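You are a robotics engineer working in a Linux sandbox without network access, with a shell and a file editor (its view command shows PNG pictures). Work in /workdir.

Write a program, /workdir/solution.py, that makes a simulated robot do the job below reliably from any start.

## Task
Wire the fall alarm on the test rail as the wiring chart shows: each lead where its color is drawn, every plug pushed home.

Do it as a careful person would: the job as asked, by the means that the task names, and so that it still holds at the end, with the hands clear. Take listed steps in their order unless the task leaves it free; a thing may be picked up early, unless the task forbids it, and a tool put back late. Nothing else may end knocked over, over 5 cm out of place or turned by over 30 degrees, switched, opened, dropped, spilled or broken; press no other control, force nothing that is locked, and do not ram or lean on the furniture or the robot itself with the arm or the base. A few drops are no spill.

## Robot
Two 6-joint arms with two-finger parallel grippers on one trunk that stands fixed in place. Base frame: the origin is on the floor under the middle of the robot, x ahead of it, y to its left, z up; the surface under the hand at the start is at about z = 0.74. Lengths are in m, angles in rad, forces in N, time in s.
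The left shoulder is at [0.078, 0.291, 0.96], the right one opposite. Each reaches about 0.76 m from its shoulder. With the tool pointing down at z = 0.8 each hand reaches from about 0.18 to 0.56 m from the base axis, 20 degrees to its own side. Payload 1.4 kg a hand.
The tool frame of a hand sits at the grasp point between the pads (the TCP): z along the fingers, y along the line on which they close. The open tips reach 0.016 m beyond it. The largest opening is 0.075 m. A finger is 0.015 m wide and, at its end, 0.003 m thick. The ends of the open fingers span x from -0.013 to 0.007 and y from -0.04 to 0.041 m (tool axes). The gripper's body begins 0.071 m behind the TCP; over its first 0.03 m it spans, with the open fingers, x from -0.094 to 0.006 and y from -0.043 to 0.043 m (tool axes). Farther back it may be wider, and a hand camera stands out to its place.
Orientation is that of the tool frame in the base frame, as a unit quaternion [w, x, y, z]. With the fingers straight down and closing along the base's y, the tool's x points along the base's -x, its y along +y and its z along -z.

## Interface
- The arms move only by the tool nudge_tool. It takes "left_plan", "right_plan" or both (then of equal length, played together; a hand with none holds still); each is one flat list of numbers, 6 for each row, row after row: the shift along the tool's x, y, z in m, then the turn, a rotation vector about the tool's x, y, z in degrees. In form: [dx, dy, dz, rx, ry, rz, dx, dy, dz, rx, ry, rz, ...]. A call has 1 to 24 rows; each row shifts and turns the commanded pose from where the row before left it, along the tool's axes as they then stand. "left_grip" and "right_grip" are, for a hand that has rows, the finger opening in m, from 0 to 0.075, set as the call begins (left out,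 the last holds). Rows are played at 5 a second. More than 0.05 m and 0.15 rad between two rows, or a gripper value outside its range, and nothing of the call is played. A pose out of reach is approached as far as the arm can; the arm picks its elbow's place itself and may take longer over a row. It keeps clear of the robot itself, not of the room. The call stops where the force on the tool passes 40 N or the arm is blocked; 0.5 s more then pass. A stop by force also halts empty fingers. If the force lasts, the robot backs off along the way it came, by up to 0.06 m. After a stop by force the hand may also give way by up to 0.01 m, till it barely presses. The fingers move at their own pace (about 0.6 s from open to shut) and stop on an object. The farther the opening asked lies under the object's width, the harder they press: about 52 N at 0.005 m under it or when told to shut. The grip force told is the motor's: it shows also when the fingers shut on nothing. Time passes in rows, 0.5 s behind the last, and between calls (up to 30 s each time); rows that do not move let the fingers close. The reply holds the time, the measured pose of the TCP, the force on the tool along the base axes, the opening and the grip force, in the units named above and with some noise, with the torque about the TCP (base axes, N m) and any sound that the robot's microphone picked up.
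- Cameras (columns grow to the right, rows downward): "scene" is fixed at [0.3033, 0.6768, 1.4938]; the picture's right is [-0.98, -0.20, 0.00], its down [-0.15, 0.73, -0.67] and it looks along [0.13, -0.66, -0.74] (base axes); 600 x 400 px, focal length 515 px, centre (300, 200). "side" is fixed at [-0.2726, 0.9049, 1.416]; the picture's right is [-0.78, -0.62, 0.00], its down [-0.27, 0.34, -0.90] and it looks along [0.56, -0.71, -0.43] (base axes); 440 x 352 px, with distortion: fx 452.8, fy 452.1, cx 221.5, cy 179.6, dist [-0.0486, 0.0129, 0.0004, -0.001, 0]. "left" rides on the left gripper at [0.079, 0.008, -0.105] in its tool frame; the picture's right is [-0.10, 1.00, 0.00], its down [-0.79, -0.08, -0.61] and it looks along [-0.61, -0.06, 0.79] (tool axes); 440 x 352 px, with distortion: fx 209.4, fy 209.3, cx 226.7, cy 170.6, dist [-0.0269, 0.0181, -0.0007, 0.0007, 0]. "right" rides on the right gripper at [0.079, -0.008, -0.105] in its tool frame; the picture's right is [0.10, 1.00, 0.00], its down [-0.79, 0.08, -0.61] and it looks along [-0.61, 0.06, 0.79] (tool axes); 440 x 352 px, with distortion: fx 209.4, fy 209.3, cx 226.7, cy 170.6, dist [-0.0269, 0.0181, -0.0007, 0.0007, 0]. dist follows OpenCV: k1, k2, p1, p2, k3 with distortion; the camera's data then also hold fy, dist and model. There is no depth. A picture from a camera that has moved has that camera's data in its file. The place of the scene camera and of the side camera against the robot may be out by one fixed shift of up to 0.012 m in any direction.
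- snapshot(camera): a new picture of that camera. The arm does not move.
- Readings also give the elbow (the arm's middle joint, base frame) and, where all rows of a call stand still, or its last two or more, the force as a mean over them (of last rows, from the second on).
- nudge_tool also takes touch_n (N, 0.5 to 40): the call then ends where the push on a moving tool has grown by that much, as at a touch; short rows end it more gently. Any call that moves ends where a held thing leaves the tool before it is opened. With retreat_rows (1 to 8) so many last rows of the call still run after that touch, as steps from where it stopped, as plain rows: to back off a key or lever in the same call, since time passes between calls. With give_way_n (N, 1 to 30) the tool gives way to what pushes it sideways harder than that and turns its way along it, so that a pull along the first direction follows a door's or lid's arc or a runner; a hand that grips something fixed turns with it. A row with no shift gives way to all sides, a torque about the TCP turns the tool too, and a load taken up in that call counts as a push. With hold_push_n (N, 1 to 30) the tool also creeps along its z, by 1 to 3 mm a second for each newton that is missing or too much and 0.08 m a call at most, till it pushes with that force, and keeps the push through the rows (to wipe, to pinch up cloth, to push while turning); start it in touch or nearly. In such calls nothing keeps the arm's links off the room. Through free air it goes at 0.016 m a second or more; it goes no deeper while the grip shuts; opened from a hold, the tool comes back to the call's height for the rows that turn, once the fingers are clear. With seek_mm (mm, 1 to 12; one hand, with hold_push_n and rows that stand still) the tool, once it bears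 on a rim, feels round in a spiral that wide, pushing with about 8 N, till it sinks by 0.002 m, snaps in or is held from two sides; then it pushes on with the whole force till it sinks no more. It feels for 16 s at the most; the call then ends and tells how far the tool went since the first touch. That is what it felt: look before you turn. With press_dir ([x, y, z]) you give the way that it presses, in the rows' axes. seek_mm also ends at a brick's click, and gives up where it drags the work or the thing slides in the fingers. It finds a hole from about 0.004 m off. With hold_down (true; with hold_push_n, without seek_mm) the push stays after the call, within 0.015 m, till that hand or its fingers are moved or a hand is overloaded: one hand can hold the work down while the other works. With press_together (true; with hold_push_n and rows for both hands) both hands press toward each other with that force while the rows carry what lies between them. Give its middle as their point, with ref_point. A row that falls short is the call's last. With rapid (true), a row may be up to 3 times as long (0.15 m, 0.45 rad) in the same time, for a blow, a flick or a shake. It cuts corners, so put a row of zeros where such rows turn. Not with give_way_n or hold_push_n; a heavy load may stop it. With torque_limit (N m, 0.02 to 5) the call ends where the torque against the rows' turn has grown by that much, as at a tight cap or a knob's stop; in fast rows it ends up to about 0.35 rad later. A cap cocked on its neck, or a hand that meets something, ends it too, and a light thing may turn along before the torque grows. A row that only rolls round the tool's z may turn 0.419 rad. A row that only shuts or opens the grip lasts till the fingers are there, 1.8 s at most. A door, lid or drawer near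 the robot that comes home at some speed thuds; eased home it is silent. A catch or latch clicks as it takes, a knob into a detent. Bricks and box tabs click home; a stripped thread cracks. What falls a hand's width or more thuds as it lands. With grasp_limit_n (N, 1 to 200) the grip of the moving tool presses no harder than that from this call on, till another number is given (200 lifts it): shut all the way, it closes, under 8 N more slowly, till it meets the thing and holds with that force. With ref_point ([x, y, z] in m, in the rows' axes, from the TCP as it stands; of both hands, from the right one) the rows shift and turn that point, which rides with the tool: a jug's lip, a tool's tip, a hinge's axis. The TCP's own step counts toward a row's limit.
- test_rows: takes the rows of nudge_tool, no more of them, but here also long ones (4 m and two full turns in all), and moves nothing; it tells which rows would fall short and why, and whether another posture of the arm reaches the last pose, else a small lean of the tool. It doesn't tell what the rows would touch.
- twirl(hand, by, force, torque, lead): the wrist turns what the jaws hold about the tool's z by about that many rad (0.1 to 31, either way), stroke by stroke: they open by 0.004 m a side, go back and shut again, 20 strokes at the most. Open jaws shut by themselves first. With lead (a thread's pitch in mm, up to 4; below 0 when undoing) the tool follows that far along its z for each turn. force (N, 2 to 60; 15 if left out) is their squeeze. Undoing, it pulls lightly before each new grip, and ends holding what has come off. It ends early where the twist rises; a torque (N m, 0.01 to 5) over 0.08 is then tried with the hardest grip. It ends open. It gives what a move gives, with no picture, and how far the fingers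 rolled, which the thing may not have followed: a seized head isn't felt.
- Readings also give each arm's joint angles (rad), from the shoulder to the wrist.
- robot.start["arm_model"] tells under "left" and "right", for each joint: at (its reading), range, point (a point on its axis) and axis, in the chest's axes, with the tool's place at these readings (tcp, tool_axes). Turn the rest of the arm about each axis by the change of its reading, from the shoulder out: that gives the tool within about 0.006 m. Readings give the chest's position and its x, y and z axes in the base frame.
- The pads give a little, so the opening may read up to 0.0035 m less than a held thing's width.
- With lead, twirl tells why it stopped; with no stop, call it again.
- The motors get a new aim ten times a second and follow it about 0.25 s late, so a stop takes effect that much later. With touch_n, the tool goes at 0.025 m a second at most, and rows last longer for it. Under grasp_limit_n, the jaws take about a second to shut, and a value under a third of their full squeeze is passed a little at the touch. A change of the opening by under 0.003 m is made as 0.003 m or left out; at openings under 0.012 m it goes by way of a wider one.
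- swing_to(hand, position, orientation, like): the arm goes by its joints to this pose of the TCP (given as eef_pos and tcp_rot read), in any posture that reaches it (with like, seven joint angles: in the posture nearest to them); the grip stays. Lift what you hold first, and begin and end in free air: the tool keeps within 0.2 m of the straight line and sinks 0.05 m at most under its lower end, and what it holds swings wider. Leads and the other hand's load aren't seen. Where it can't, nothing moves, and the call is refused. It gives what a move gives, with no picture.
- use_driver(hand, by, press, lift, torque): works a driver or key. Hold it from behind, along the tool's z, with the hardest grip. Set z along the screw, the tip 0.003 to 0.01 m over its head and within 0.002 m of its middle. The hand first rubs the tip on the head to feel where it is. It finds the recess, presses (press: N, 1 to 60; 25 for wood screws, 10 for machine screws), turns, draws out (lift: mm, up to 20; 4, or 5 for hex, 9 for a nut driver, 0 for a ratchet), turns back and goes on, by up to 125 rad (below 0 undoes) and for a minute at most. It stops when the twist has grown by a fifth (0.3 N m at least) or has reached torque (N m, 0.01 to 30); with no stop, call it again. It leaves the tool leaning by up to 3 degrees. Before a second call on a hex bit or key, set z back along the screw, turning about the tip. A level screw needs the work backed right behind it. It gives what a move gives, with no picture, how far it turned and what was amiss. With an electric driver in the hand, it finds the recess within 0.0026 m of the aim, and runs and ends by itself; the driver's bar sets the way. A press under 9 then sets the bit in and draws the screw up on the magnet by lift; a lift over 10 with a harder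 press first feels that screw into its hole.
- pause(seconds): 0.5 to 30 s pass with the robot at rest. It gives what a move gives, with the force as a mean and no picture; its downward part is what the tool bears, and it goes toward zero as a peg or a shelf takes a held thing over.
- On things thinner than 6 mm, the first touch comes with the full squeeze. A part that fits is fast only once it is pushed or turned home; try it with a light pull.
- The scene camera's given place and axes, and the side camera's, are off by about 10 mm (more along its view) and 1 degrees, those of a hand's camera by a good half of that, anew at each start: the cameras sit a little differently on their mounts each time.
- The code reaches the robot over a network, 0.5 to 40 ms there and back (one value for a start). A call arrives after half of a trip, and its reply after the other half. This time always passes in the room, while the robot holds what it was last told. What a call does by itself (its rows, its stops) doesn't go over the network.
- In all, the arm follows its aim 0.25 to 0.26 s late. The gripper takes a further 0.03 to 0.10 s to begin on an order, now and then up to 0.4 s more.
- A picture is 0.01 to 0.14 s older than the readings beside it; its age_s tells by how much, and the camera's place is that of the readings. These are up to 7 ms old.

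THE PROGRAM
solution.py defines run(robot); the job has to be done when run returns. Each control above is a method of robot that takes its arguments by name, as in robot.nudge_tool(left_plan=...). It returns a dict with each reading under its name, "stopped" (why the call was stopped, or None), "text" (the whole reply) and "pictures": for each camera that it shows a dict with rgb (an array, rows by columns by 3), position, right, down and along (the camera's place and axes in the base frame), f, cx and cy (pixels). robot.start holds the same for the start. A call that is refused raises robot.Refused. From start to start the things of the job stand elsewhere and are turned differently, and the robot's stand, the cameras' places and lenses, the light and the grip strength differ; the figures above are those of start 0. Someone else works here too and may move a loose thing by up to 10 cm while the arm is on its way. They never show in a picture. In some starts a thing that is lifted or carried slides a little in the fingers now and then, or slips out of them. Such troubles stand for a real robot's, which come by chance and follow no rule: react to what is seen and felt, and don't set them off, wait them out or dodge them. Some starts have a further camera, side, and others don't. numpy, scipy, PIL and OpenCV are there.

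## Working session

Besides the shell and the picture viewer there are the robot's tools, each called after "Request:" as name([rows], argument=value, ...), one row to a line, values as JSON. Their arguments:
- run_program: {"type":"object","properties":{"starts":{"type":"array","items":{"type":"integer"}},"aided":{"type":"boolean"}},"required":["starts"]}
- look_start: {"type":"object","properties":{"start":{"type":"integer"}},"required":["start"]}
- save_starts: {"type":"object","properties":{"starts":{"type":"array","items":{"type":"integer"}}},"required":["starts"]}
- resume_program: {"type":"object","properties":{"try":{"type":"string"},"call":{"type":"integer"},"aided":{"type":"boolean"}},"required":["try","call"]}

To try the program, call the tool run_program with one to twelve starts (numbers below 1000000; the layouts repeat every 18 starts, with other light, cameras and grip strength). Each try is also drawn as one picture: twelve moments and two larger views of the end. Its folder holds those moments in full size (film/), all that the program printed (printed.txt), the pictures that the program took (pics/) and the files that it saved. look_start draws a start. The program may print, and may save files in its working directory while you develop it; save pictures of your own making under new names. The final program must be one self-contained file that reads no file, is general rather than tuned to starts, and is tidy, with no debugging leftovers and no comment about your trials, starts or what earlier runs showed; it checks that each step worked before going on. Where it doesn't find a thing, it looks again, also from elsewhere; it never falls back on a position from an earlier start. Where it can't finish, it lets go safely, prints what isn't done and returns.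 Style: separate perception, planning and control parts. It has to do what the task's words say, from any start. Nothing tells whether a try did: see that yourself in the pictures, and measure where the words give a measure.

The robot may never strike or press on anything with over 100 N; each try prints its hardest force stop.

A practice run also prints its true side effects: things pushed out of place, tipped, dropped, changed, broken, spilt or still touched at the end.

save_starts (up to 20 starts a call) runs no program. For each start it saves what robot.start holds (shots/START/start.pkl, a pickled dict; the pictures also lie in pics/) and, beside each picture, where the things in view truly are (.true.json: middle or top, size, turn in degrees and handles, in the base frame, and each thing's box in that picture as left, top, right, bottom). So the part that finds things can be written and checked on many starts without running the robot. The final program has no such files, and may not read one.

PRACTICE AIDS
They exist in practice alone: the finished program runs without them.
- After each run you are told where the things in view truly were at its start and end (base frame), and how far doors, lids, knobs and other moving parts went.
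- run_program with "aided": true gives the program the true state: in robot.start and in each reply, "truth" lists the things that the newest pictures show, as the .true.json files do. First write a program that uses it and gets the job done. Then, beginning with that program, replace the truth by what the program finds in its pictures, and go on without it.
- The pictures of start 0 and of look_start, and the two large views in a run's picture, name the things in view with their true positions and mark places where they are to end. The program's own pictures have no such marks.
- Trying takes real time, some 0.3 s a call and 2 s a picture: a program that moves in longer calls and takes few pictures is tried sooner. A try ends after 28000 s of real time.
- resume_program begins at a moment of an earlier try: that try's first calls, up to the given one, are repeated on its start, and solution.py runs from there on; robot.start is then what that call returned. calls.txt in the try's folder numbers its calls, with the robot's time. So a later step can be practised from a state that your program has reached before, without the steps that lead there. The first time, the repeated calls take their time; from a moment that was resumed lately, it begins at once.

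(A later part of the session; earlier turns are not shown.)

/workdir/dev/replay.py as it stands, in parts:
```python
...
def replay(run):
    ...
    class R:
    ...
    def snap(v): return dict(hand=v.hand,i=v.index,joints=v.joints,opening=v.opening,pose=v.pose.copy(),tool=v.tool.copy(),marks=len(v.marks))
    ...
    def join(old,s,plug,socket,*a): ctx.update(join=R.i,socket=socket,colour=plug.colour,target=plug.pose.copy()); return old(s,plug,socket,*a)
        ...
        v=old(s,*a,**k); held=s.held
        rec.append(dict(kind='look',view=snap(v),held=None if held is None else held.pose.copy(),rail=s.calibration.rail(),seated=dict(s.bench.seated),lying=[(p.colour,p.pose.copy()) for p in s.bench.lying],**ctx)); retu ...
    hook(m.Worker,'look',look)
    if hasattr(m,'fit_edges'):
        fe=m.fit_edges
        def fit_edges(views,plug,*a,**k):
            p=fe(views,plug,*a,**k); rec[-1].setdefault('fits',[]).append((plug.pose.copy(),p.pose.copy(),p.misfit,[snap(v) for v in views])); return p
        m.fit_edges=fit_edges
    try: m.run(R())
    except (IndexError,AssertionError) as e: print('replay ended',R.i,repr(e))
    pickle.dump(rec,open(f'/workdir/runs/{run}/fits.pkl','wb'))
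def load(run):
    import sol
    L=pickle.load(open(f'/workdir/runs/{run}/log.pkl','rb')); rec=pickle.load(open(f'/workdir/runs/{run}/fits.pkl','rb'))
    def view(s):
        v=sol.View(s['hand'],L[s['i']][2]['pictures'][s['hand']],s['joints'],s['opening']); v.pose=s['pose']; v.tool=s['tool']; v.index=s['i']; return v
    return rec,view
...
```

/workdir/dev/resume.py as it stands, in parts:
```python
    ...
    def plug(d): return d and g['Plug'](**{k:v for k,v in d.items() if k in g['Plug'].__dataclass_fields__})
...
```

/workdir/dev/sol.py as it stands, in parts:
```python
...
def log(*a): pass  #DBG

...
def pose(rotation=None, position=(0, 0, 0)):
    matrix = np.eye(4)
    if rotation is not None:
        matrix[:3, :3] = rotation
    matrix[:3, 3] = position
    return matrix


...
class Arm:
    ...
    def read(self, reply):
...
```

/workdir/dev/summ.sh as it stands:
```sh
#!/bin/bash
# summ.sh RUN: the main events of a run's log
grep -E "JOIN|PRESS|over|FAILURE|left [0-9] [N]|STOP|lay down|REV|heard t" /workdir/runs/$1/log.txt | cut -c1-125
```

Request:
run_program(starts=[28,29,30,31,32,33,34,35], aided=true)

```text
start 28: the program ran to its end; ended at 1067 s after 588 calls; force stops 0; side effects: none; picture: runs/019_start28/film.png
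truly, at the start (base frame, m): blue lead middle [0.317, 0.23, 0.743]; blue plug middle [0.327, 0.097, 0.747], turned 173.0 degrees; blue plug middle [0.277, 0.103, 0.747], turned 173.0 degrees; green lead middle [0.425, 0.388, 0.743]; green plug middle [0.452, 0.258, 0.747], turned -179.0 degrees; green plug middle [0.402, 0.257, 0.747], turned -179.0 degrees; yellow lead middle [0.279, -0.123, 0.743]; yellow plug middle [0.245, 0.005, 0.747], turned 4.0 degrees; yellow plug middle [0.294, 0.009, 0.747], turned 4.0 degrees; red lead middle [0.454, 0.073, 0.743]; red plug middle [0.441, -0.063, 0.747], turned 149.0 degrees; red plug middle [0.399, -0.037, 0.747], turned 149.0 degrees; black lead middle [0.452, -0.302, 0.743]; black plug middle [0.411, -0.19, 0.747], turned 16.0 degrees; black plug middle [0.459, -0.177, 0.747], turned 16.0 degrees
truly, at the end (base frame, m): blue lead middle [0.379, 0.338, 0.774]; blue plug middle [0.48, 0.231, 0.78], turned -90.0 degrees; blue plug middle [0.48, 0.44, 0.78], turned -90.0 degrees; green lead middle [0.366, 0.29, 0.76]; green plug middle [0.48, 0.345, 0.78], turned -90.0 degrees; green plug middle [0.48, 0.185, 0.78], turned -90.0 degrees; yellow lead middle [0.371, 0.025, 0.751]; yellow plug middle [0.198, 0.011, 0.747], turned 75.0 degrees; yellow plug middle [0.48, 0.139, 0.78], turned -90.0 degrees; red lead middle [0.402, -0.157, 0.765]; red plug middle [0.473, -0.035, 0.78], turned -89.0 degrees; red plug middle [0.48, -0.205, 0.78], turned -89.0 degrees; black lead middle [0.42, -0.223, 0.759]; black plug middle [0.469, -0.081, 0.78], turned -88.0 degrees; black plug middle [0.469, -0.331, 0.78], turned -140.0 degrees
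Not done: socket 6 has no plug
failures [('no longer where it was', 'red'), ('ot lie as it seemed to', 'red'), ('he fingers are held up', 'black'), ('he fingers are held up', 'black'), ('no longer where it was', 'black'), ('he fingers are held up', 'red'), ('he fingers are held up', 'black'), ('no longer where it was', 'yellow'), ('ot lie as it seemed to', 'black'), ('he fingers are held up', 'black'), ('ot lie as it seemed to', 'black'), ('ot lie as it seemed to', 'black'), ('s have missed the plug', 'black')] {} t=1067

start 29: the program ran to its end; ended at 976 s after 532 calls; force stops 0; side effects: none; picture: runs/019_start29/film.png
truly, at the start (base frame, m): blue lead middle [0.422, 0.118, 0.743]; blue plug middle [0.421, -0.015, 0.747], turned 168.0 degrees; blue plug middle [0.372, -0.005, 0.747], turned 168.0 degrees; green lead middle [0.504, 0.334, 0.743]; green plug middle [0.506, 0.198, 0.747], turned 165.0 degrees; green plug middle [0.458, 0.212, 0.747], turned 165.0 degrees; yellow lead middle [0.398, -0.24, 0.743]; yellow plug middle [0.35, -0.116, 0.747], turned 10.0 degrees; yellow plug middle [0.399, -0.107, 0.747], turned 10.0 degrees; red lead middle [0.486, 0.021, 0.743]; red plug middle [0.491, -0.113, 0.747], turned 172.0 degrees; red plug middle [0.442, -0.105, 0.747], turned 172.0 degrees; black lead middle [0.371, -0.359, 0.744]; black plug middle [0.34, -0.239, 0.747], turned 2.0 degrees; black plug middle [0.391, -0.237, 0.748], turned 4.0 degrees
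truly, at the end (base frame, m): blue lead middle [0.44, 0.242, 0.765]; blue plug middle [0.53, 0.131, 0.78], turned -90.0 degrees; blue plug middle [0.53, 0.34, 0.78], turned -90.0 degrees; green lead middle [0.483, 0.086, 0.781]; green plug middle [0.53, 0.245, 0.78], turned -89.0 degrees; green plug middle [0.53, 0.085, 0.78], turned -89.0 degrees; yellow lead middle [0.443, -0.065, 0.763]; yellow plug middle [0.53, 0.039, 0.78], turned -90.0 degrees; yellow plug middle [0.53, -0.089, 0.78], turned -90.0 degrees; red lead middle [0.482, -0.142, 0.781]; red plug middle [0.529, -0.304, 0.78], turned -68.0 degrees; red plug middle [0.53, -0.135, 0.78], turned 89.0 degrees; black lead middle [0.479, -0.331, 0.76]; black plug middle [0.52, -0.43, 0.781], turned -90.0 degrees; black plug middle [0.52, -0.181, 0.78], turned -90.0 degrees
failures [('ot lie as it seemed to', 'green'), ('s moved in the fingers', 'blue'), ('no longer where it was', 'red'), ('he fingers are held up', 'red')] {8: 1} t=976

start 30: the program ran to its end; ended at 1296 s after 730 calls; force stops 3, the hardest at 46 N; side effects: none; picture: runs/019_start30/film.png
truly, at the start (base frame, m): blue lead middle [0.246, 0.311, 0.743]; blue plug middle [0.302, 0.19, 0.747], turned -166.0 degrees; blue plug middle [0.253, 0.178, 0.747], turned -166.0 degrees; green lead middle [0.455, 0.451, 0.743]; green plug middle [0.45, 0.315, 0.747], turned 158.0 degrees; green plug middle [0.403, 0.334, 0.747], turned 158.0 degrees; yellow lead middle [0.376, -0.021, 0.743]; yellow plug middle [0.366, 0.113, 0.747], turned -10.0 degrees; yellow plug middle [0.415, 0.104, 0.747], turned -10.0 degrees; red lead middle [0.418, 0.125, 0.743]; red plug middle [0.44, -0.007, 0.747], turned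 179.0 degrees; red plug middle [0.39, -0.006, 0.747], turned 179.0 degrees; black lead middle [0.456, -0.214, 0.743]; black plug middle [0.412, -0.111, 0.747], turned 29.0 degrees; black plug middle [0.455, -0.087, 0.747], turned 29.0 degrees
truly, at the end (base frame, m): blue lead middle [0.376, 0.385, 0.766]; blue plug middle [0.48, 0.281, 0.78], turned -90.0 degrees; blue plug middle [0.48, 0.49, 0.78], turned -90.0 degrees; green lead middle [0.372, 0.32, 0.76]; green plug middle [0.48, 0.235, 0.78], turned -90.0 degrees; green plug middle [0.48, 0.395, 0.78], turned -90.0 degrees; yellow lead middle [0.367, 0.087, 0.763]; yellow plug middle [0.48, 0.189, 0.78], turned -90.0 degrees; yellow plug middle [0.48, 0.061, 0.78], turned -90.0 degrees; red lead middle [0.358, -0.058, 0.76]; red plug middle [0.48, 0.015, 0.78], turned -90.0 degrees; red plug middle [0.48, -0.155, 0.78], turned -90.0 degrees; black lead middle [0.384, -0.158, 0.768]; black plug middle [0.47, -0.28, 0.78], turned -91.0 degrees; black plug middle [0.469, -0.031, 0.781], turned -90.0 degrees
failures [('ot lie as it seemed to', 'black'), ('no longer where it was', 'green'), ('e plug is out of reach', 'black'), ('e plug is out of reach', 'black'), ('e plug is out of reach', 'black'), ('e plug is out of reach', 'black'), ('e plug is out of reach', 'black'), ('e plug is out of reach', 'black'), ('e plug is out of reach', 'black'), ('e plug is out of reach', 'black'), ('e plug is out of reach', 'black'), ('e plug is out of reach', 'black'), ('e plug is out of reach', 'black'), ('e plug is out of reach', 'black'), ('e plug is out of reach', 'black'), ('e plug is out of reach', 'black'), ('e plug is out of reach', 'black'), ('e plug is out of reach', 'black'), ('e plug is out of reach', 'black'),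 ('e plug is out of reach', 'black'), ('e plug is out of reach', 'black'), ('e plug is out of reach', 'black'), ('e plug is out of reach', 'black'), ('e plug is out of reach', 'black'), ('e plug is out of reach', 'black'), ('e plug is out of reach', 'black'), ('e plug is out of reach', 'black'), ('e plug is out of reach', 'black'), ('e plug is out of reach', 'black'), ('e plug is out of reach', 'black'), ('e plug is out of reach', 'black'), ('e plug is out of reach', 'black'), ('e plug is out of reach', 'black'), ('ot lie as it seemed to', 'black')] {} t=1296

start 31: the program ran to its end; ended at 1165 s after 628 calls; force stops 0; side effects: none; picture: runs/019_start31/film.png
truly, at the start (base frame, m): blue lead middle [0.437, 0.262, 0.743]; blue plug middle [0.39, 0.136, 0.747], turned 144.0 degrees; blue plug middle [0.349, 0.165, 0.747], turned 144.0 degrees; green lead middle [0.504, 0.346, 0.743]; green plug middle [0.494, 0.204, 0.747], turned 156.0 degrees; green plug middle [0.479, 0.24, 0.747], turned 159.0 degrees; yellow lead middle [0.381, -0.201, 0.743]; yellow plug middle [0.329, -0.078, 0.747], turned 12.0 degrees; yellow plug middle [0.378, -0.068, 0.747], turned 12.0 degrees; red lead middle [0.467, 0.086, 0.743]; red plug middle [0.507, -0.041, 0.747], turned -173.0 degrees; red plug middle [0.458, -0.047, 0.747], turned -173.0 degrees; black lead middle [0.492, -0.333, 0.743]; black plug middle [0.45, -0.218, 0.747], turned 10.0 degrees; black plug middle [0.499, -0.209, 0.747], turned 10.0 degrees
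truly, at the end (base frame, m): blue lead middle [0.443, 0.287, 0.772]; blue plug middle [0.53, 0.39, 0.78], turned -90.0 degrees; blue plug middle [0.53, 0.181, 0.78], turned -90.0 degrees; green lead middle [0.438, 0.243, 0.775]; green plug middle [0.53, 0.135, 0.78], turned -91.0 degrees; green plug middle [0.53, 0.295, 0.78], turned -90.0 degrees; yellow lead middle [0.404, 0.023, 0.76]; yellow plug middle [0.53, 0.089, 0.78], turned -90.0 degrees; yellow plug middle [0.53, -0.039, 0.78], turned -90.0 degrees; red lead middle [0.452, -0.187, 0.766]; red plug middle [0.53, -0.085, 0.78], turned -90.0 degrees; red plug middle [0.53, -0.255, 0.78], turned -90.0 degrees; black lead middle [0.486, -0.266, 0.764]; black plug middle [0.519, -0.131, 0.78], turned -89.0 degrees; black plug middle [0.52, -0.38, 0.78], turned -90.0 degrees
failures [('ot lie as it seemed to', 'black'), ('he fingers are held up', 'blue'), ('e plug is out of reach', 'black'), ('e plug is out of reach', 'black'), ('no longer where it was', 'black'), ('ot lie as it seemed to', 'black'), ('ot lie as it seemed to', 'black'), ('e plug is out of reach', 'black'), ('e plug is out of reach', 'black'), ('e plug is out of reach', 'black'), ('e plug is out of reach', 'black'), ('e plug is out of reach', 'black'), ('e plug is out of reach', 'black'), ('e plug is out of reach', 'black'), ('e plug is out of reach', 'black'), ('e plug is out of reach', 'black'), ('e plug is out of reach', 'black')] {0: 3, 9: 3} t=1166

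start 32: the program ran to its end; ended at 813 s after 458 calls; force stops 3, the hardest at 55 N; side effects: none; picture: runs/019_start32/film.png
truly, at the start (base frame, m): blue lead middle [0.314, 0.273, 0.743]; blue plug middle [0.325, 0.14, 0.747], turned 174.0 degrees; blue plug middle [0.275, 0.145, 0.747], turned 174.0 degrees; green lead middle [0.43, 0.366, 0.743]; green plug middle [0.453, 0.235, 0.747], turned 179.0 degrees; green plug middle [0.403, 0.236, 0.747], turned 179.0 degrees; yellow lead middle [0.311, -0.117, 0.743]; yellow plug middle [0.3, 0.016, 0.747], turned -6.0 degrees; yellow plug middle [0.349, 0.011, 0.747], turned -6.0 degrees; red lead middle [0.417, 0.084, 0.743]; red plug middle [0.458, -0.043, 0.747], turned -173.0 degrees; red plug middle [0.408, -0.049, 0.747], turned -173.0 degrees; black lead middle [0.414, -0.295, 0.743]; black plug middle [0.406, -0.172, 0.747], turned -8.0 degrees; black plug middle [0.456, -0.179, 0.747], turned -8.0 degrees
truly, at the end (base frame, m): blue lead middle [0.376, 0.285, 0.766]; blue plug middle [0.48, 0.181, 0.78], turned -90.0 degrees; blue plug middle [0.48, 0.39, 0.78], turned -90.0 degrees; green lead middle [0.357, 0.22, 0.758]; green plug middle [0.48, 0.295, 0.78], turned -90.0 degrees; green plug middle [0.48, 0.135, 0.78], turned -90.0 degrees; yellow lead middle [0.392, -0.03, 0.769]; yellow plug middle [0.48, -0.039, 0.78], turned -90.0 degrees; yellow plug middle [0.48, 0.089, 0.78], turned -90.0 degrees; red lead middle [0.388, -0.131, 0.774]; red plug middle [0.48, -0.085, 0.78], turned 90.0 degrees; red plug middle [0.48, -0.255, 0.78], turned 59.0 degrees; black lead middle [0.392, -0.212, 0.77]; black plug middle [0.468, -0.131, 0.779], turned -91.0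 degrees; black plug middle [0.469, -0.379, 0.78], turned -93.0 degrees
failures [('he fingers are held up', 'green'), ('no longer where it was', 'red'), ('ot lie as it seemed to', 'green'), ('he fingers are held up', 'yellow'), ('he left arm is blocked', 'yellow'), ('no longer where it was', 'yellow')] {} t=813

start 33: the program ran to its end; ended at 2780 s after 1714 calls; force stops 0; side effects: none; picture: runs/019_start33/film.png
truly, at the start (base frame, m): blue lead middle [0.414, 0.251, 0.744]; blue plug middle [0.356, 0.131, 0.747], turned 144.0 degrees; blue plug middle [0.316, 0.161, 0.747], turned 144.0 degrees; green lead middle [0.454, 0.298, 0.743]; green plug middle [0.501, 0.172, 0.747], turned -173.0 degrees; green plug middle [0.451, 0.166, 0.748], turned -173.0 degrees; yellow lead middle [0.388, -0.167, 0.748]; yellow plug middle [0.315, -0.053, 0.747], turned 10.0 degrees; yellow plug middle [0.364, -0.044, 0.747], turned 10.0 degrees; red lead middle [0.479, 0.101, 0.743]; red plug middle [0.47, -0.023, 0.747], turned 147.0 degrees; red plug middle [0.428, 0.004, 0.747], turned 147.0 degrees; black lead middle [0.384, -0.263, 0.743]; black plug middle [0.341, -0.147, 0.747], turned 8.0 degrees; black plug middle [0.39, -0.14, 0.747], turned 8.0 degrees
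truly, at the end (base frame, m): blue lead middle [0.394, 0.263, 0.744]; blue plug middle [0.355, 0.133, 0.747], turned 150.0 degrees; blue plug middle [0.316, 0.16, 0.747], turned 153.0 degrees; green lead middle [0.415, 0.328, 0.752]; green plug middle [0.53, 0.295, 0.78], turned -90.0 degrees; green plug middle [0.452, 0.193, 0.748], turned -164.0 degrees; yellow lead middle [0.396, -0.166, 0.747]; yellow plug middle [0.315, -0.053, 0.747], turned 10.0 degrees; yellow plug middle [0.379, -0.042, 0.747], turned 11.0 degrees; red lead middle [0.406, -0.082, 0.773]; red plug middle [0.351, 0.0, 0.747], turned 157.0 degrees; red plug middle [0.53, -0.085, 0.78], turned -90.0 degrees; black lead middle [0.407, -0.225, 0.75]; black plug middle [0.338, -0.146, 0.747], turned -5.0 degrees; black plug middle [0.52, -0.131, 0.78], turned -90.0 degrees
Not done: socket 1 has no plug; socket 3 has no plug; socket 4 has no plug; socket 5 has no plug; socket 6 has no plug; socket 9 has no plug; socket 10 has no plug
failures [('he fingers are held up', 'green'), ('no longer where it was', 'red')] {} t=2780

start 34: the program ran to its end; ended at 1530 s after 847 calls; force stops 3, the hardest at 53 N; side effects: none; picture: runs/019_start34/film.png
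truly, at the start (base frame, m): blue lead middle [0.343, 0.217, 0.743]; blue plug middle [0.316, 0.087, 0.747], turned 158.0 degrees; blue plug middle [0.27, 0.106, 0.747], turned 158.0 degrees; green lead middle [0.45, 0.276, 0.743]; green plug middle [0.458, 0.142, 0.747], turned 169.0 degrees; green plug middle [0.409, 0.151, 0.747], turned 169.0 degrees; yellow lead middle [0.344, -0.213, 0.745]; yellow plug middle [0.269, -0.105, 0.747], turned 24.0 degrees; yellow plug middle [0.314, -0.084, 0.747], turned 24.0 degrees; red lead middle [0.425, 0.073, 0.743]; red plug middle [0.425, -0.052, 0.747], turned 160.0 degrees; red plug middle [0.378, -0.035, 0.747], turned 160.0 degrees; black lead middle [0.313, -0.351, 0.743]; black plug middle [0.283, -0.232, 0.747], turned 2.0 degrees; black plug middle [0.333, -0.23, 0.747], turned 2.0 degrees
truly, at the end (base frame, m): blue lead middle [0.423, 0.271, 0.762]; blue plug middle [0.48, 0.131, 0.78], turned -90.0 degrees; blue plug middle [0.48, 0.34, 0.78], turned -90.0 degrees; green lead middle [0.45, 0.086, 0.776]; green plug middle [0.48, 0.085, 0.78], turned -89.0 degrees; green plug middle [0.48, 0.245, 0.78], turned -89.0 degrees; yellow lead middle [0.398, -0.092, 0.772]; yellow plug middle [0.464, 0.039, 0.781], turned -89.0 degrees; yellow plug middle [0.48, -0.089, 0.78], turned -90.0 degrees; red lead middle [0.447, -0.14, 0.781]; red plug middle [0.48, -0.305, 0.78], turned 93.0 degrees; red plug middle [0.48, -0.135, 0.78], turned -91.0 degrees; black lead middle [0.408, -0.322, 0.758]; black plug middle [0.47, -0.43, 0.78], turned -90.0 degrees; black plug middle [0.47, -0.18, 0.78], turned -91.0 degrees
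Not done: the plug in socket 5 is not home
failures [('he fingers are held up', 'red'), ('e plug is out of reach', 'black'), ('e plug is out of reach', 'black'), ('no longer where it was', 'red'), ('e right arm is blocked', 'red'), ('he fingers are held up', 'red'), ('no longer where it was', 'black'), ('es not find its socket', 'yellow'), ('es not find its socket', 'yellow')] {8: 1, 4: 3} t=1530

start 35: the program ran to its end; ended at 811 s after 440 calls; force stops 0; side effects: none; picture: runs/019_start35/film.png
truly, at the start (base frame, m): blue lead middle [0.385, 0.202, 0.743]; blue plug middle [0.334, 0.079, 0.747], turned 147.0 degrees; blue plug middle [0.292, 0.107, 0.747], turned 147.0 degrees; green lead middle [0.445, 0.268, 0.744]; green plug middle [0.453, 0.135, 0.747], turned 173.0 degrees; green plug middle [0.404, 0.142, 0.747], turned 172.0 degrees; yellow lead middle [0.348, -0.163, 0.743]; yellow plug middle [0.307, -0.038, 0.747], turned 7.0 degrees; yellow plug middle [0.357, -0.032, 0.747], turned 7.0 degrees; red lead middle [0.433, 0.007, 0.743]; red plug middle [0.458, -0.124, 0.747], turned -180.0 degrees; red plug middle [0.408, -0.125, 0.747], turned -180.0 degrees; black lead middle [0.329, -0.379, 0.743]; black plug middle [0.345, -0.256, 0.747], turned -19.0 degrees; black plug middle [0.392, -0.273, 0.747], turned -19.0 degrees
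truly, at the end (base frame, m): blue lead middle [0.408, 0.246, 0.762]; blue plug middle [0.48, 0.131, 0.78], turned -90.0 degrees; blue plug middle [0.48, 0.34, 0.78], turned -90.0 degrees; green lead middle [0.447, 0.19, 0.764]; green plug middle [0.48, 0.245, 0.78], turned -90.0 degrees; green plug middle [0.48, 0.085, 0.78], turned -90.0 degrees; yellow lead middle [0.356, -0.034, 0.758]; yellow plug middle [0.48, 0.039, 0.78], turned -90.0 degrees; yellow plug middle [0.48, -0.089, 0.78], turned -90.0 degrees; red lead middle [0.379, -0.218, 0.763]; red plug middle [0.48, -0.135, 0.78], turned -90.0 degrees; red plug middle [0.48, -0.305, 0.78], turned 3.0 degrees; black lead middle [0.392, -0.306, 0.768]; black plug middle [0.469, -0.43, 0.781], turned -90.0 degrees; black plug middle [0.47, -0.181, 0.78], turned -89.0 degrees
failures [('no longer where it was', 'green'), ('no longer where it was', 'green'), ('ot lie as it seemed to', 'green')] {} t=811
```

```bash
cd /workdir; (python3 dev/replay.py 019_start28 019_start30 019_start31 019_start32 >/dev/null 2>&1 &  python3 dev/replay.py 019_start34 019_start29 019_start35 019_start33 >/dev/null 2>&1 &) ; dev/summ.sh 019_start33 | grep -v "tail cover" | head -24 | cut -c1-110; sed -n '/^1[0-9][0-9] JOIN/,$p' runs/019_start33/log.txt | grep -v look | sed -n 60,90p | cut -c1-110
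```

```text
30 JOIN green 1 [-35.2 158.9 -32. ] -84 t=53
33   over [-35.6 158.3 -32. ] -83 misfit 0.03 ('left', 40, 12, 0, 0.0)
61 JOIN red 6 [-57.3 -38.4 -31.9] -123 t=117
63   over [-58.6 -38.  -31.9] -122 misfit 0.03 ('left', 0, 17, 0, 0.0)
74   lay down at [-170.    30.   -31.9] 0.0
82 JOIN green 3 [-90.6 174.6 -31.9] -84 t=152
84   over [-88.7 175.7 -31.9] -84 misfit 0.03 ('left', 40, 0, 0, 0.0)
96 FAILURE the fingers are held up
96 JOIN red 6 [-111.1    8.7  -31.9] -103 t=174
99   over [-111.3    8.   -31.9] -103 misfit 0.03 ('left', 40, 0, 0, 0.0)
130 JOIN red 8 [ -22.1 -180.   -31.9] -36 t=237
133 FAILURE the plug is no longer where it was
133 JOIN black 7 [-144.2 -165.5  -31.9] 98 t=247
135   over [-144.  -165.5  -31.9] 98 misfit 0.05 ('right', 40, 0, 0, 0.0)
167 JOIN green 3 [-91.  178.4 -31.9] -85 t=305
170   over [-91.5 178.2 -31.9] -86 misfit 0.03 ('left', 0, 0, 0, 0.034)
179   lay down at [-85.  180.  -31.9] -75.0
186 JOIN green 3 [-85.  179.1 -31.9] -76 t=337
188   over [-85.  179.3 -31.9] -76 misfit 0.04 ('left', 0, 0, 0, 0.034)
197   lay down at [-85.  180.  -31.9] -75.0
204 JOIN green 3 [-85.  180.9 -31.9] -75 t=366
206   over [-84.4 178.5 -31.9] -74 misfit 0.03 ('left', 0, 0, 0, 0.034)
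215   lay down at [-85.  180.  -31.9] -75.0
222 JOIN green 3 [-84.9 181.1 -31.9] -74 t=394
208    lying [ 1.6 -0.2  0.7 -0.9 -0.   1.2] misfit 0.33
210    lying [ 0.2 -0.2  2.8  4.2  0.8 -0.4] misfit 0.46
212    lying [ 0.7 -0.7 -1.3 -6.2 -0.5  1.3] misfit 0.25
212    hand off [0.8 0.2 1.3]
213    closed 0.0050 [34.6 -0.  12.7]
215    held [-0.  -0.  -0.  -0.2  0.   0.1] misfit 0.11 width 0.0050
215   lay down at [-85.  180.  -31.9] -75.0
217    held [-0.1 -0.   0.1 -0.3 -0.   0. ] misfit 0.12 width 0.0050
222 JOIN green 3 [-84.9 181.1 -31.9] -74 t=394
224   over [-85.1 180.1 -31.9] -74 misfit 0.04 ('left', 0, 0, 0, 0.034)
226    free [ 0.1  0.6 -1.4 -2.  -3.3 -0.3] misfit 0.06 flat 0.07
226    seen [ 0.3  0.6 -1.5  0.   0.  -0.2] misfit 0.07
226    lying [ 1.3 -0.3  0.5 -2.2 -0.2  1. ] misfit 0.29
228    lying [-0.2  0.4  3.   5.7  0.4  0.3] misfit 0.45
230    lying [ 0.7 -1.3 -1.5 -6.4 -0.6  0.4] misfit 0.37
230    hand off [-0.   0.2  2.2]
232    closed 0.0050 [33.7 -0.  11.5]
234    held [-0.2 -0.1  1.1 -0.2  0.   0.2] misfit 0.12 width 0.0050
234   lay down at [-85.  180.  -31.9] -75.0
236    held [-0.   0.   0.1 -0.   0.  -0. ] misfit 0.12 width 0.0050
241 JOIN green 3 [-83.6 181.5 -31.9] -74 t=424
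243   over [-84.  181.7 -31.9] -73 misfit 0.03 ('left', 0, 0, 0, 0.034)
245    free [ 0.3 -0.2  2.  -3.  -2.6 -1.1] misfit 0.03 flat 0.03
245    seen [ 0.5 -0.1  1.5  0.   0.  -0.8] misfit 0.03
245    lying [ 1.4 -0.6 -0.8 -1.7  0.   0.4] misfit 0.33
247    lying [-0.2  0.2  1.   5.8  0.7 -0.2] misfit 0.48
249    lying [-0.2 -0.1 -1.  -1.1  0.5  0.3] misfit 0.53
249    hand off [ 1.  -0.5  0.3]
250    closed 0.0050 [35.2  0.  10.9]
252    held [ 0.3 -0.  -0.5 -0.3 -0.1  0.1] misfit 0.11 width 0.0050
252   lay down at [-85.  180.  -31.9] -75.0
```

```bash
cd /workdir; for r in 28 29 31 32 33 34; do echo == $r; awk '/  over|PRESS/{o=$0} /hand off/{h=$0} / lying /{l=$0} /held up/{print o; print "     " l; print "     " h}' runs/019_start$r/log.txt | cut -c1-110; done
```

```text
== 28
188   over [-34.  -87.2 -32. ] 34 misfit 0.03 ('right', 40, 0, 0, 0.0)
     194    lying [-0.6  0.5 -2.   0.4  1.7  0.6] misfit 0.07
     194    hand off [-0.8  0.7 21.6]
200   over [-34.1 -87.3 -32. ] 34 misfit 0.03 ('right', 40, 0, 0, 0.0)
     206    lying [-0.4  0.6 -1.2  0.2  2.1  0.6] misfit 0.06
     206    hand off [ 2.3  0.4 24. ]
215   over [-66.   18.2 -32. ] -86 misfit 0.19 ('left', 20, 0, 0, 0.0)
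     222    lying [-0.3 -0.1  0.2 -1.1 -1.7 -1.4] misfit 0.26
     222    hand off [ 0.7 -0.2 10. ]
259   over [-34.2 -87.4 -32. ] 34 misfit 0.03 ('right', 40, -6, 0, 0.0)
     265    lying [ 0.7 -2.  -0.9  0.   2.  -0.3] misfit 0.12
     265    hand off [-0.   4.8  3.2]
450   over [ -16.6 -130.2  -32. ] -113 misfit 0.16 ('right', 20, -28, 180, 0.0)
     459    lying [-0.5 -3.4  0.4  0.5 -0.3  8.8] misfit 0.77
     459    hand off [-7.8 -9.9 19.7]
== 29
422   over [-160.9  232.3  -31.8] 51 misfit 0.05 ('right', 40, 0, 0, 0.0)
     428    lying [-3.   0.2  2.8  0.6  1.7  3.5] misfit 0.58
     428    hand off [ 3.4 -1.3  4.5]
== 31
198   over [-138.6  120.3  -31.9] -124 misfit 0.03 ('left', 40, -12, 0, 0.0)
     205    lying [-0.3 -0.2 -1.  -0.2 -0.3 -0. ] misfit 0.17
     205    hand off [ 2.3  4.  14.4]
== 32
27   over [-31.3 221.5 -32. ] -90 misfit 0.04 ('left', 40, 17, 0, 0.0)
     34    lying [ 0.6 -0.4  0.1  0.2 -0.1  0. ] misfit 0.18
     34    hand off [-0.8 -0.6  1.1]
280   over [ -83.9 -175.8  -31.9] -22 misfit 0.07 ('left', 40, 0, 0, 0.0)
     287    lying [ 0.8 -0.1 -0.6 -0.  -0.9  1.3] misfit 0.26
     287    hand off [ 4.4 -0.1 11.6]
== 33
84   over [-88.7 175.7 -31.9] -84 misfit 0.03 ('left', 40, 0, 0, 0.0)
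     92    lying [ 0.3 -0.4 -0.2  1.2  0.8  1.7] misfit 0.39
     92    hand off [ 2.   6.2 13.5]
== 34
100   over [-64.2 198.3 -32. ] 66 misfit 0.02 ('right', 40, 0, 0, 0.0)
     108    lying [-1.  -2.4 -0.4  1.2 -1.3  7.4] misfit 0.68
     108    hand off [ 4.  -0.2  5.2]
226   over [-63.3  37.4 -31.9] 29 misfit 0.04 ('right', 40, 0, 0, 0.0)
     233    lying [-1.5 -0.2 -1.7 -6.5 -0.7 -0.4] misfit 0.35
     233    hand off [5.3 0.9 6.8]
```

```bash
cd /workdir; dev/summ.sh 019_start28 | grep -v "tail cover" | cut -c1-100 | awk '/JOIN/{j=$0; next} /  over/{print j " || " $0; j=""; next} {if(j!="")print j; j=""; print}' | sed 's/  */ /g' | cut -c1-150
```

```text
26 JOIN green 1 [-34.6 192.7 -32. ] -90 t=44 || 29 over [-32.7 193.6 -32.1] -90 misfit 0.03 ('left', 40, 12, 0, 0.0)
73 JOIN black 9 [ -23.6 -253. -32. ] 106 t=140 || 76 over [ -25. -252.7 -32. ] 107 misfit 0.05 ('right', 0, -17, 0, 0.0)
87 lay down at [-140. -210. -32.] 0.0
95 JOIN red 8 [ -37.4 -128.3 -32.1] -122 t=179 || 97 over [ -36.8 -127.7 -32.1] -121 misfit 0.04 ('right', 40, -6, 180, 0.0)
107 lay down at [-85. -0. -32.] -105.00000000000001
114 JOIN red 6 [ -78.5 -101. -32. ] -121 t=210
119 FAILURE the plug is no longer where it was
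119 JOIN green 3 [-80.4 193.1 -32. ] -89 t=224 || 121 over [-89.7 219.1 -32. ] -73 misfit 0.03 ('left', 40, 0, 0, 0.0)
149 JOIN red 6 [-66.9 17.7 -32. ] 67 t=279 || 153 over [-67. 17.4 -32. ] 67 misfit 0.10 ('right', 40, 0, 0, 0.0)
155 FAILURE the plug does not lie as it seemed to
155 JOIN black 7 [ -92.6 -260.4 -32. ] 24 t=294 || 157 over [ -92.2 -261.1 -32. ] 24 misfit 0.02 ('right', 40, 0, 0, 0.0)
186 JOIN black 9 [-33.2 -86.1 -32. ] 31 t=348 || 188 over [-34. -87.2 -32. ] 34 misfit 0.03 ('right', 40, 0, 0, 0.0)
198 FAILURE the fingers are held up
198 JOIN black 9 [-33.7 -88.7 -32. ] 21 t=363 || 200 over [-34.1 -87.3 -32. ] 34 misfit 0.03 ('right', 40, 0, 0, 0.0)
210 FAILURE the fingers are held up
210 JOIN black 9 [-127.4 -206.1 -32. ] 50 t=380
212 FAILURE the plug is no longer where it was
212 JOIN red 8 [-65.7 15.8 -32. ] -79 t=385 || 215 over [-66. 18.2 -32. ] -86 misfit 0.19 ('left', 20, 0, 0, 0.0)
226 FAILURE the fingers are held up
226 JOIN blue 2 [-156.9 32.3 -32. ] -97 t=410 || 228 over [-156.6 33. -32. ] -96 misfit 0.03 ('left', 40, 0, 0, 0.0)
256 JOIN black 9 [-33.1 -88. -32. ] 40 t=468 || 259 over [-34.2 -87.4 -32. ] 34 misfit 0.03 ('right', 40, -6, 0, 0.0)
269 FAILURE the fingers are held up
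269 JOIN blue 0 [-206.1 39.4 -32. ] -97 t=489 || 272 over [-199.9 71.7 -32. ] -86 misfit 0.03 ('left', 40, 0, 0, 0.0)
304 JOIN red 8 [-65.6 12.5 -32. ] -84 t=556 || 306 over [-65.9 12.4 -32. ] -73 misfit 0.19 ('left', 0, 6, 0, 0.034)
317 lay down at [-140. 60. -32.] 59.99999999999999
325 JOIN red 8 [-137.5 62.7 -32. ] 53 t=592 || 329 over [-137.5 62.6 -32. ] 53 misfit 0.02 ('right', 40, 0, 0, 0.0)
359 JOIN yellow 4 [-188.2 -81.5 -32. ] 93 t=656 || 361 over [-189.3 -80.1 -32. ] 94 misfit 0.03 ('right', 40, 0, 0, 0.0)
405 JOIN red 6 [ -96.1 -161.2 -32. ] 48 t=738 || 407 over [ -98.7 -158.4 -32. ] 58 misfit 0.03 ('right', 40, 0, 0, 0.0)
437 JOIN yellow 5 [-239.6 -80.9 -32. ] 94 t=794
439 FAILURE the plug is no longer where it was
443 JOIN black 9 [ -21.6 -140.2 -32. ] -116 t=804 || 445 over [ -32.6 -141.6 -32. ] -106 misfit 0.12 ('right', 40, 0, 180, 0.024)
447 FAILURE the plug does not lie as it seemed to
447 JOIN black 9 [ -25.2 -124.8 -32. ] 100 t=814 || 450 over [ -16.6 -130.2 -32. ] -113 misfit 0.16 ('right', 20, -28, 180, 0.0)
463 FAILURE the fingers are held up
467 JOIN black 9 [ -59.8 -139.7 -32. ] 137 t=857 || 469 over [ -60.6 -145.9 -32. ] 122 misfit 0.17 ('right', 0, 0, 0, 0.0)
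472 FAILURE the plug does not lie as it seemed to
472 JOIN black 9 [ -69.6 -137.1 -32. ] -179 t=866 || 475 over [ -69.6 -137. -32. ] -179 misfit 0.11 ('right', 20, 0, 180, 0.024)
477 FAILURE the plug does not lie as it seemed to
477 JOIN black 9 [ -58.3 -136. -32. ] 147 t=877 || 479 over [ -58.3 -136. -32. ] 147 misfit 0.18 ('left', 20, 6, 180, 0.0)
491 lay down at [-140. -150. -32.] 75.0
502 JOIN black 9 [-103.1 -159.6 -32. ] 92 t=923 || 505 over [-106. -154.9 -32. ] 81 misfit 0.12 ('right', 40, 0, 0, 0.0)
517 FAILURE the fingers have missed the plug
517 JOIN black 9 [-106.7 -127.3 -32. ] 88 t=949 || 519 over [-106.7 -127.3 -32. ] 88 misfit 0.12 ('right', 40, 0, 0, 0.0)
```

```bash
cd /workdir; sleep 200; ls runs/019*/fits.pkl; cat > /tmp/full.py <<'E'
import sys,pickle,cv2,numpy as np
ims=[]
for spec in sys.argv[2:]:
    run,calls=spec.split(':'); L=pickle.load(open(f'/workdir/runs/{run}/log.pkl','rb'))
    for c in map(int,calls.split(',')):
        while not L[c][2].get('pictures'): c-=1
        im=np.ascontiguousarray(list(L[c][2]['pictures'].values())[0]['rgb'][::-1,::-1]).astype(np.uint8)
        cv2.putText(im,f'{run[-2:]} {c}',(4,345),0,0.5,(255,0,255),1); ims.append(im)
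n=int(sys.argv[1]); ims+=[np.zeros_like(ims[0])]*(-len(ims)%n)
cv2.imwrite('/workdir/v/m.png',np.vstack([np.hstack(ims[i:i+n]) for i in range(0,len(ims),n)])[...,::-1])
E
python3 /tmp/full.py 4 019_start28:188,194,215,222,439,445,479,519
```

```text
ls: cannot access 'runs/019*/fits.pkl': No such file or directory
```

View /workdir/v/m.png

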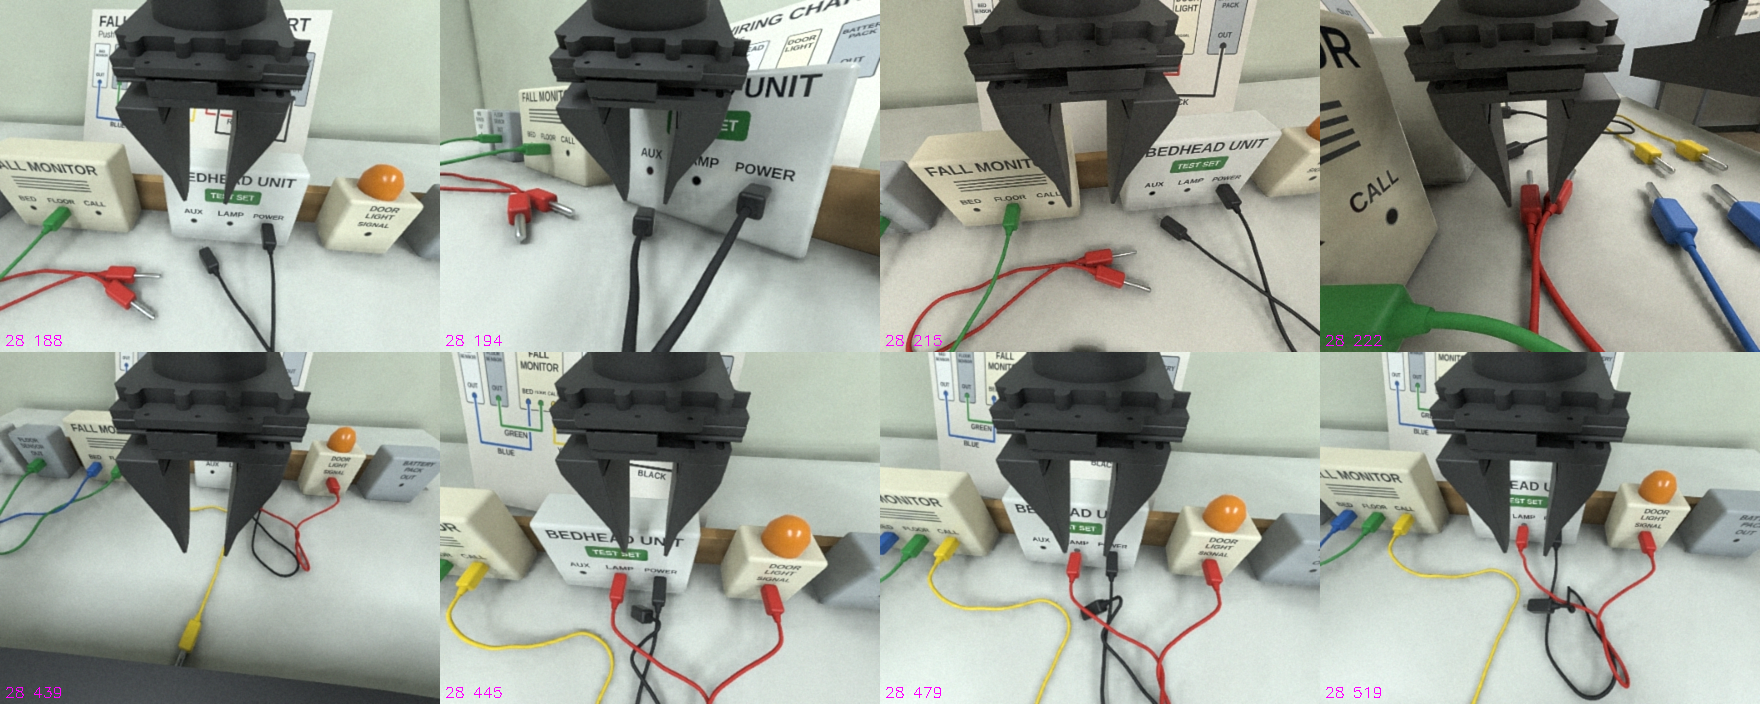

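```bash
cd /workdir; python3 - <<'E'
s=open('dev/replay.py').read()
s=s.replace("p.misfit,[snap(v) for v in views])); return p","p.misfit,[snap(v) for v in (views if isinstance(views,list) else [views])])); return p")
s=s.replace("    try: m.run(R())","""    if hasattr(m,'fit_resting'):
        fr=m.fit_resting
        def fit_resting(views,plug):
            p=fr(views,plug); rec[-1]['rest']=(plug.pose.copy(),p.pose.copy(),p.misfit,[snap(v) for v in views]); return p
        m.fit_resting=fit_resting
    try: m.run(R())""")
open('dev/replay.py','w').write(s)
E
(python3 dev/replay.py 019_start28 019_start30 019_start31 019_start32 >/tmp/r1.txt 2>&1 &  python3 dev/replay.py 019_start34 019_start29 019_start35 >/tmp/r2.txt 2>&1 &)
cat > dev/track.py <<'E'
"""track.py RUN [colours]: true plug moves (rail frame, mm; heading) between the JOINs"""
import sys,pickle,re,numpy as np
run=sys.argv[1]; L=pickle.load(open(f'/workdir/runs/{run}/log.pkl','rb')); txt=open(f'/workdir/runs/{run}/log.txt').read().split('\n')
rail=[np.array(re.findall(r'\[(.*?)\]',l)[-1].split(),float) for l in txt if ' survey ' in l][-1]
ev={}
for l in txt:
    m=re.match(r'(\d+) +(JOIN \w+ \d|PRESS \d|FAILURE .*|lay down.*|left \d.*)',l)
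    if m: ev.setdefault(int(m.group(1)),[]).append(re.sub(r'\s+',' ',m.group(2)).replace('FAILURE the ','F:')[:38])
cols=sys.argv[2].split(',') if len(sys.argv)>2 else ['blue','green','yellow','red','black']
lo,hi=(int(sys.argv[3]),int(sys.argv[4])) if len(sys.argv)>3 else (0,9999)
state={c:[] for c in cols}; shown={c:[] for c in cols}; out=[]
for i,(_,_,r) in enumerate(L):
    for c in cols:
        now=[(np.array(t['centre'])*1e3-[rail[0],rail[1],747.5],(t.get('yaw',0)+90+180)%360-180,t.get('tilt')) for t in r.get('truth') or [] if t['name']==c+' plug']
        if len(now)==2: state[c]=now
        elif len(now)==1 and state[c]:
            k=int(np.argmin([np.linalg.norm(now[0][0]-s[0]) for s in state[c]])); state[c]=list(state[c]); state[c][k]=now[0]
    if i in ev and lo<=i<=hi:
        ch=[]
        if any(e.startswith(('JOIN','PRESS')) for e in ev[i]):
          for c in cols:
            for s in state[c]:
                if all(np.linalg.norm(s[0]-o[0])>(8 if s[0][2]<25 else 2.5) for o in shown[c]): ch.append('%s(%.0f,%.0f,%.0f|%.0f)'%(c[:3],*s[0],s[1]))
            if any(x.startswith(c[:3]) for x in ch): shown[c]=state[c]
        out.append(f"{i} "+' '.join(ch)+' '+'; '.join(ev[i]))
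print('\n'.join(out))
E
python3 dev/track.py 019_start28
```

```text
26 blu(-157,24,-0|-97) blu(-207,30,-0|-97) gre(-32,185,-0|-89) gre(-82,184,-0|-89) yel(-239,-68,-0|94) yel(-190,-64,-0|94) red(-43,-136,-0|-121) red(-85,-110,-0|-121) bla(-73,-263,-0|106) bla(-25,-250,-0|106) JOIN green 1
70  left 1 snapped
73 gre(-4,272,32|0) gre(-86,210,-0|-73) JOIN black 9
87  lay down at [-140. -210. -32.] 0.0
95 bla(-91,-258,-0|24) bla(-126,-203,0|50) JOIN red 8
107  lay down at [-85. -0. -32.] -105.00000
114 red(-89,-6,0|-113) red(-62,3,-0|-87) JOIN red 6
119  F:plug is no longer where it was; JOIN green 3
146  left 3 snapped
149 gre(-4,112,32|0) JOIN red 6
155  F:plug does not lie as it seemed to; JOIN black 7
183  left 7 snapped
186 bla(-14,-154,32|0) bla(-34,-84,2|32) JOIN black 9
198  F:fingers are held up; JOIN black 9
210  F:fingers are held up; JOIN black 9
212  F:plug is no longer where it was; JOIN red 8
226  F:fingers are held up; JOIN blue 2
253  left 2 snapped
256 blu(-4,158,32|0) blu(-198,62,-0|-86) JOIN black 9
269  F:fingers are held up; JOIN blue 0
299  left 0 snapped
304 blu(-4,367,32|0) JOIN red 8
317  lay down at [-140. 60. -32.] 59.999999
325 red(-139,-119,-0|-74) red(-130,73,0|54) JOIN red 8
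356  left 8 snapped
359 red(-88,-150,0|46) red(-4,-278,32|0) bla(-40,-94,2|47) JOIN yellow 4
402  left 4 snapped
405 yel(-286,-62,-0|165) yel(-4,66,32|0) JOIN red 6
434  left 6 snapped
437 red(-4,-108,32|0) bla(-34,-135,12|17) JOIN yellow 5
439  F:plug is no longer where it was
443  JOIN black 9
447 bla(-29,-128,10|28) F:plug does not lie as it seemed to; JOIN black 9
463  F:fingers are held up
467 red(-11,-108,32|0) bla(-69,-137,12|35) JOIN black 9
472  F:plug does not lie as it seemed to; JOIN black 9
477  F:plug does not lie as it seemed to; JOIN black 9
491  lay down at [-140. -150. -32.] 75.0
502 bla(-109,-151,10|4) JOIN black 9
517 bla(-107,-140,8|10) F:fingers have missed the plug; JOIN black 9
547  left 9 snapped
```

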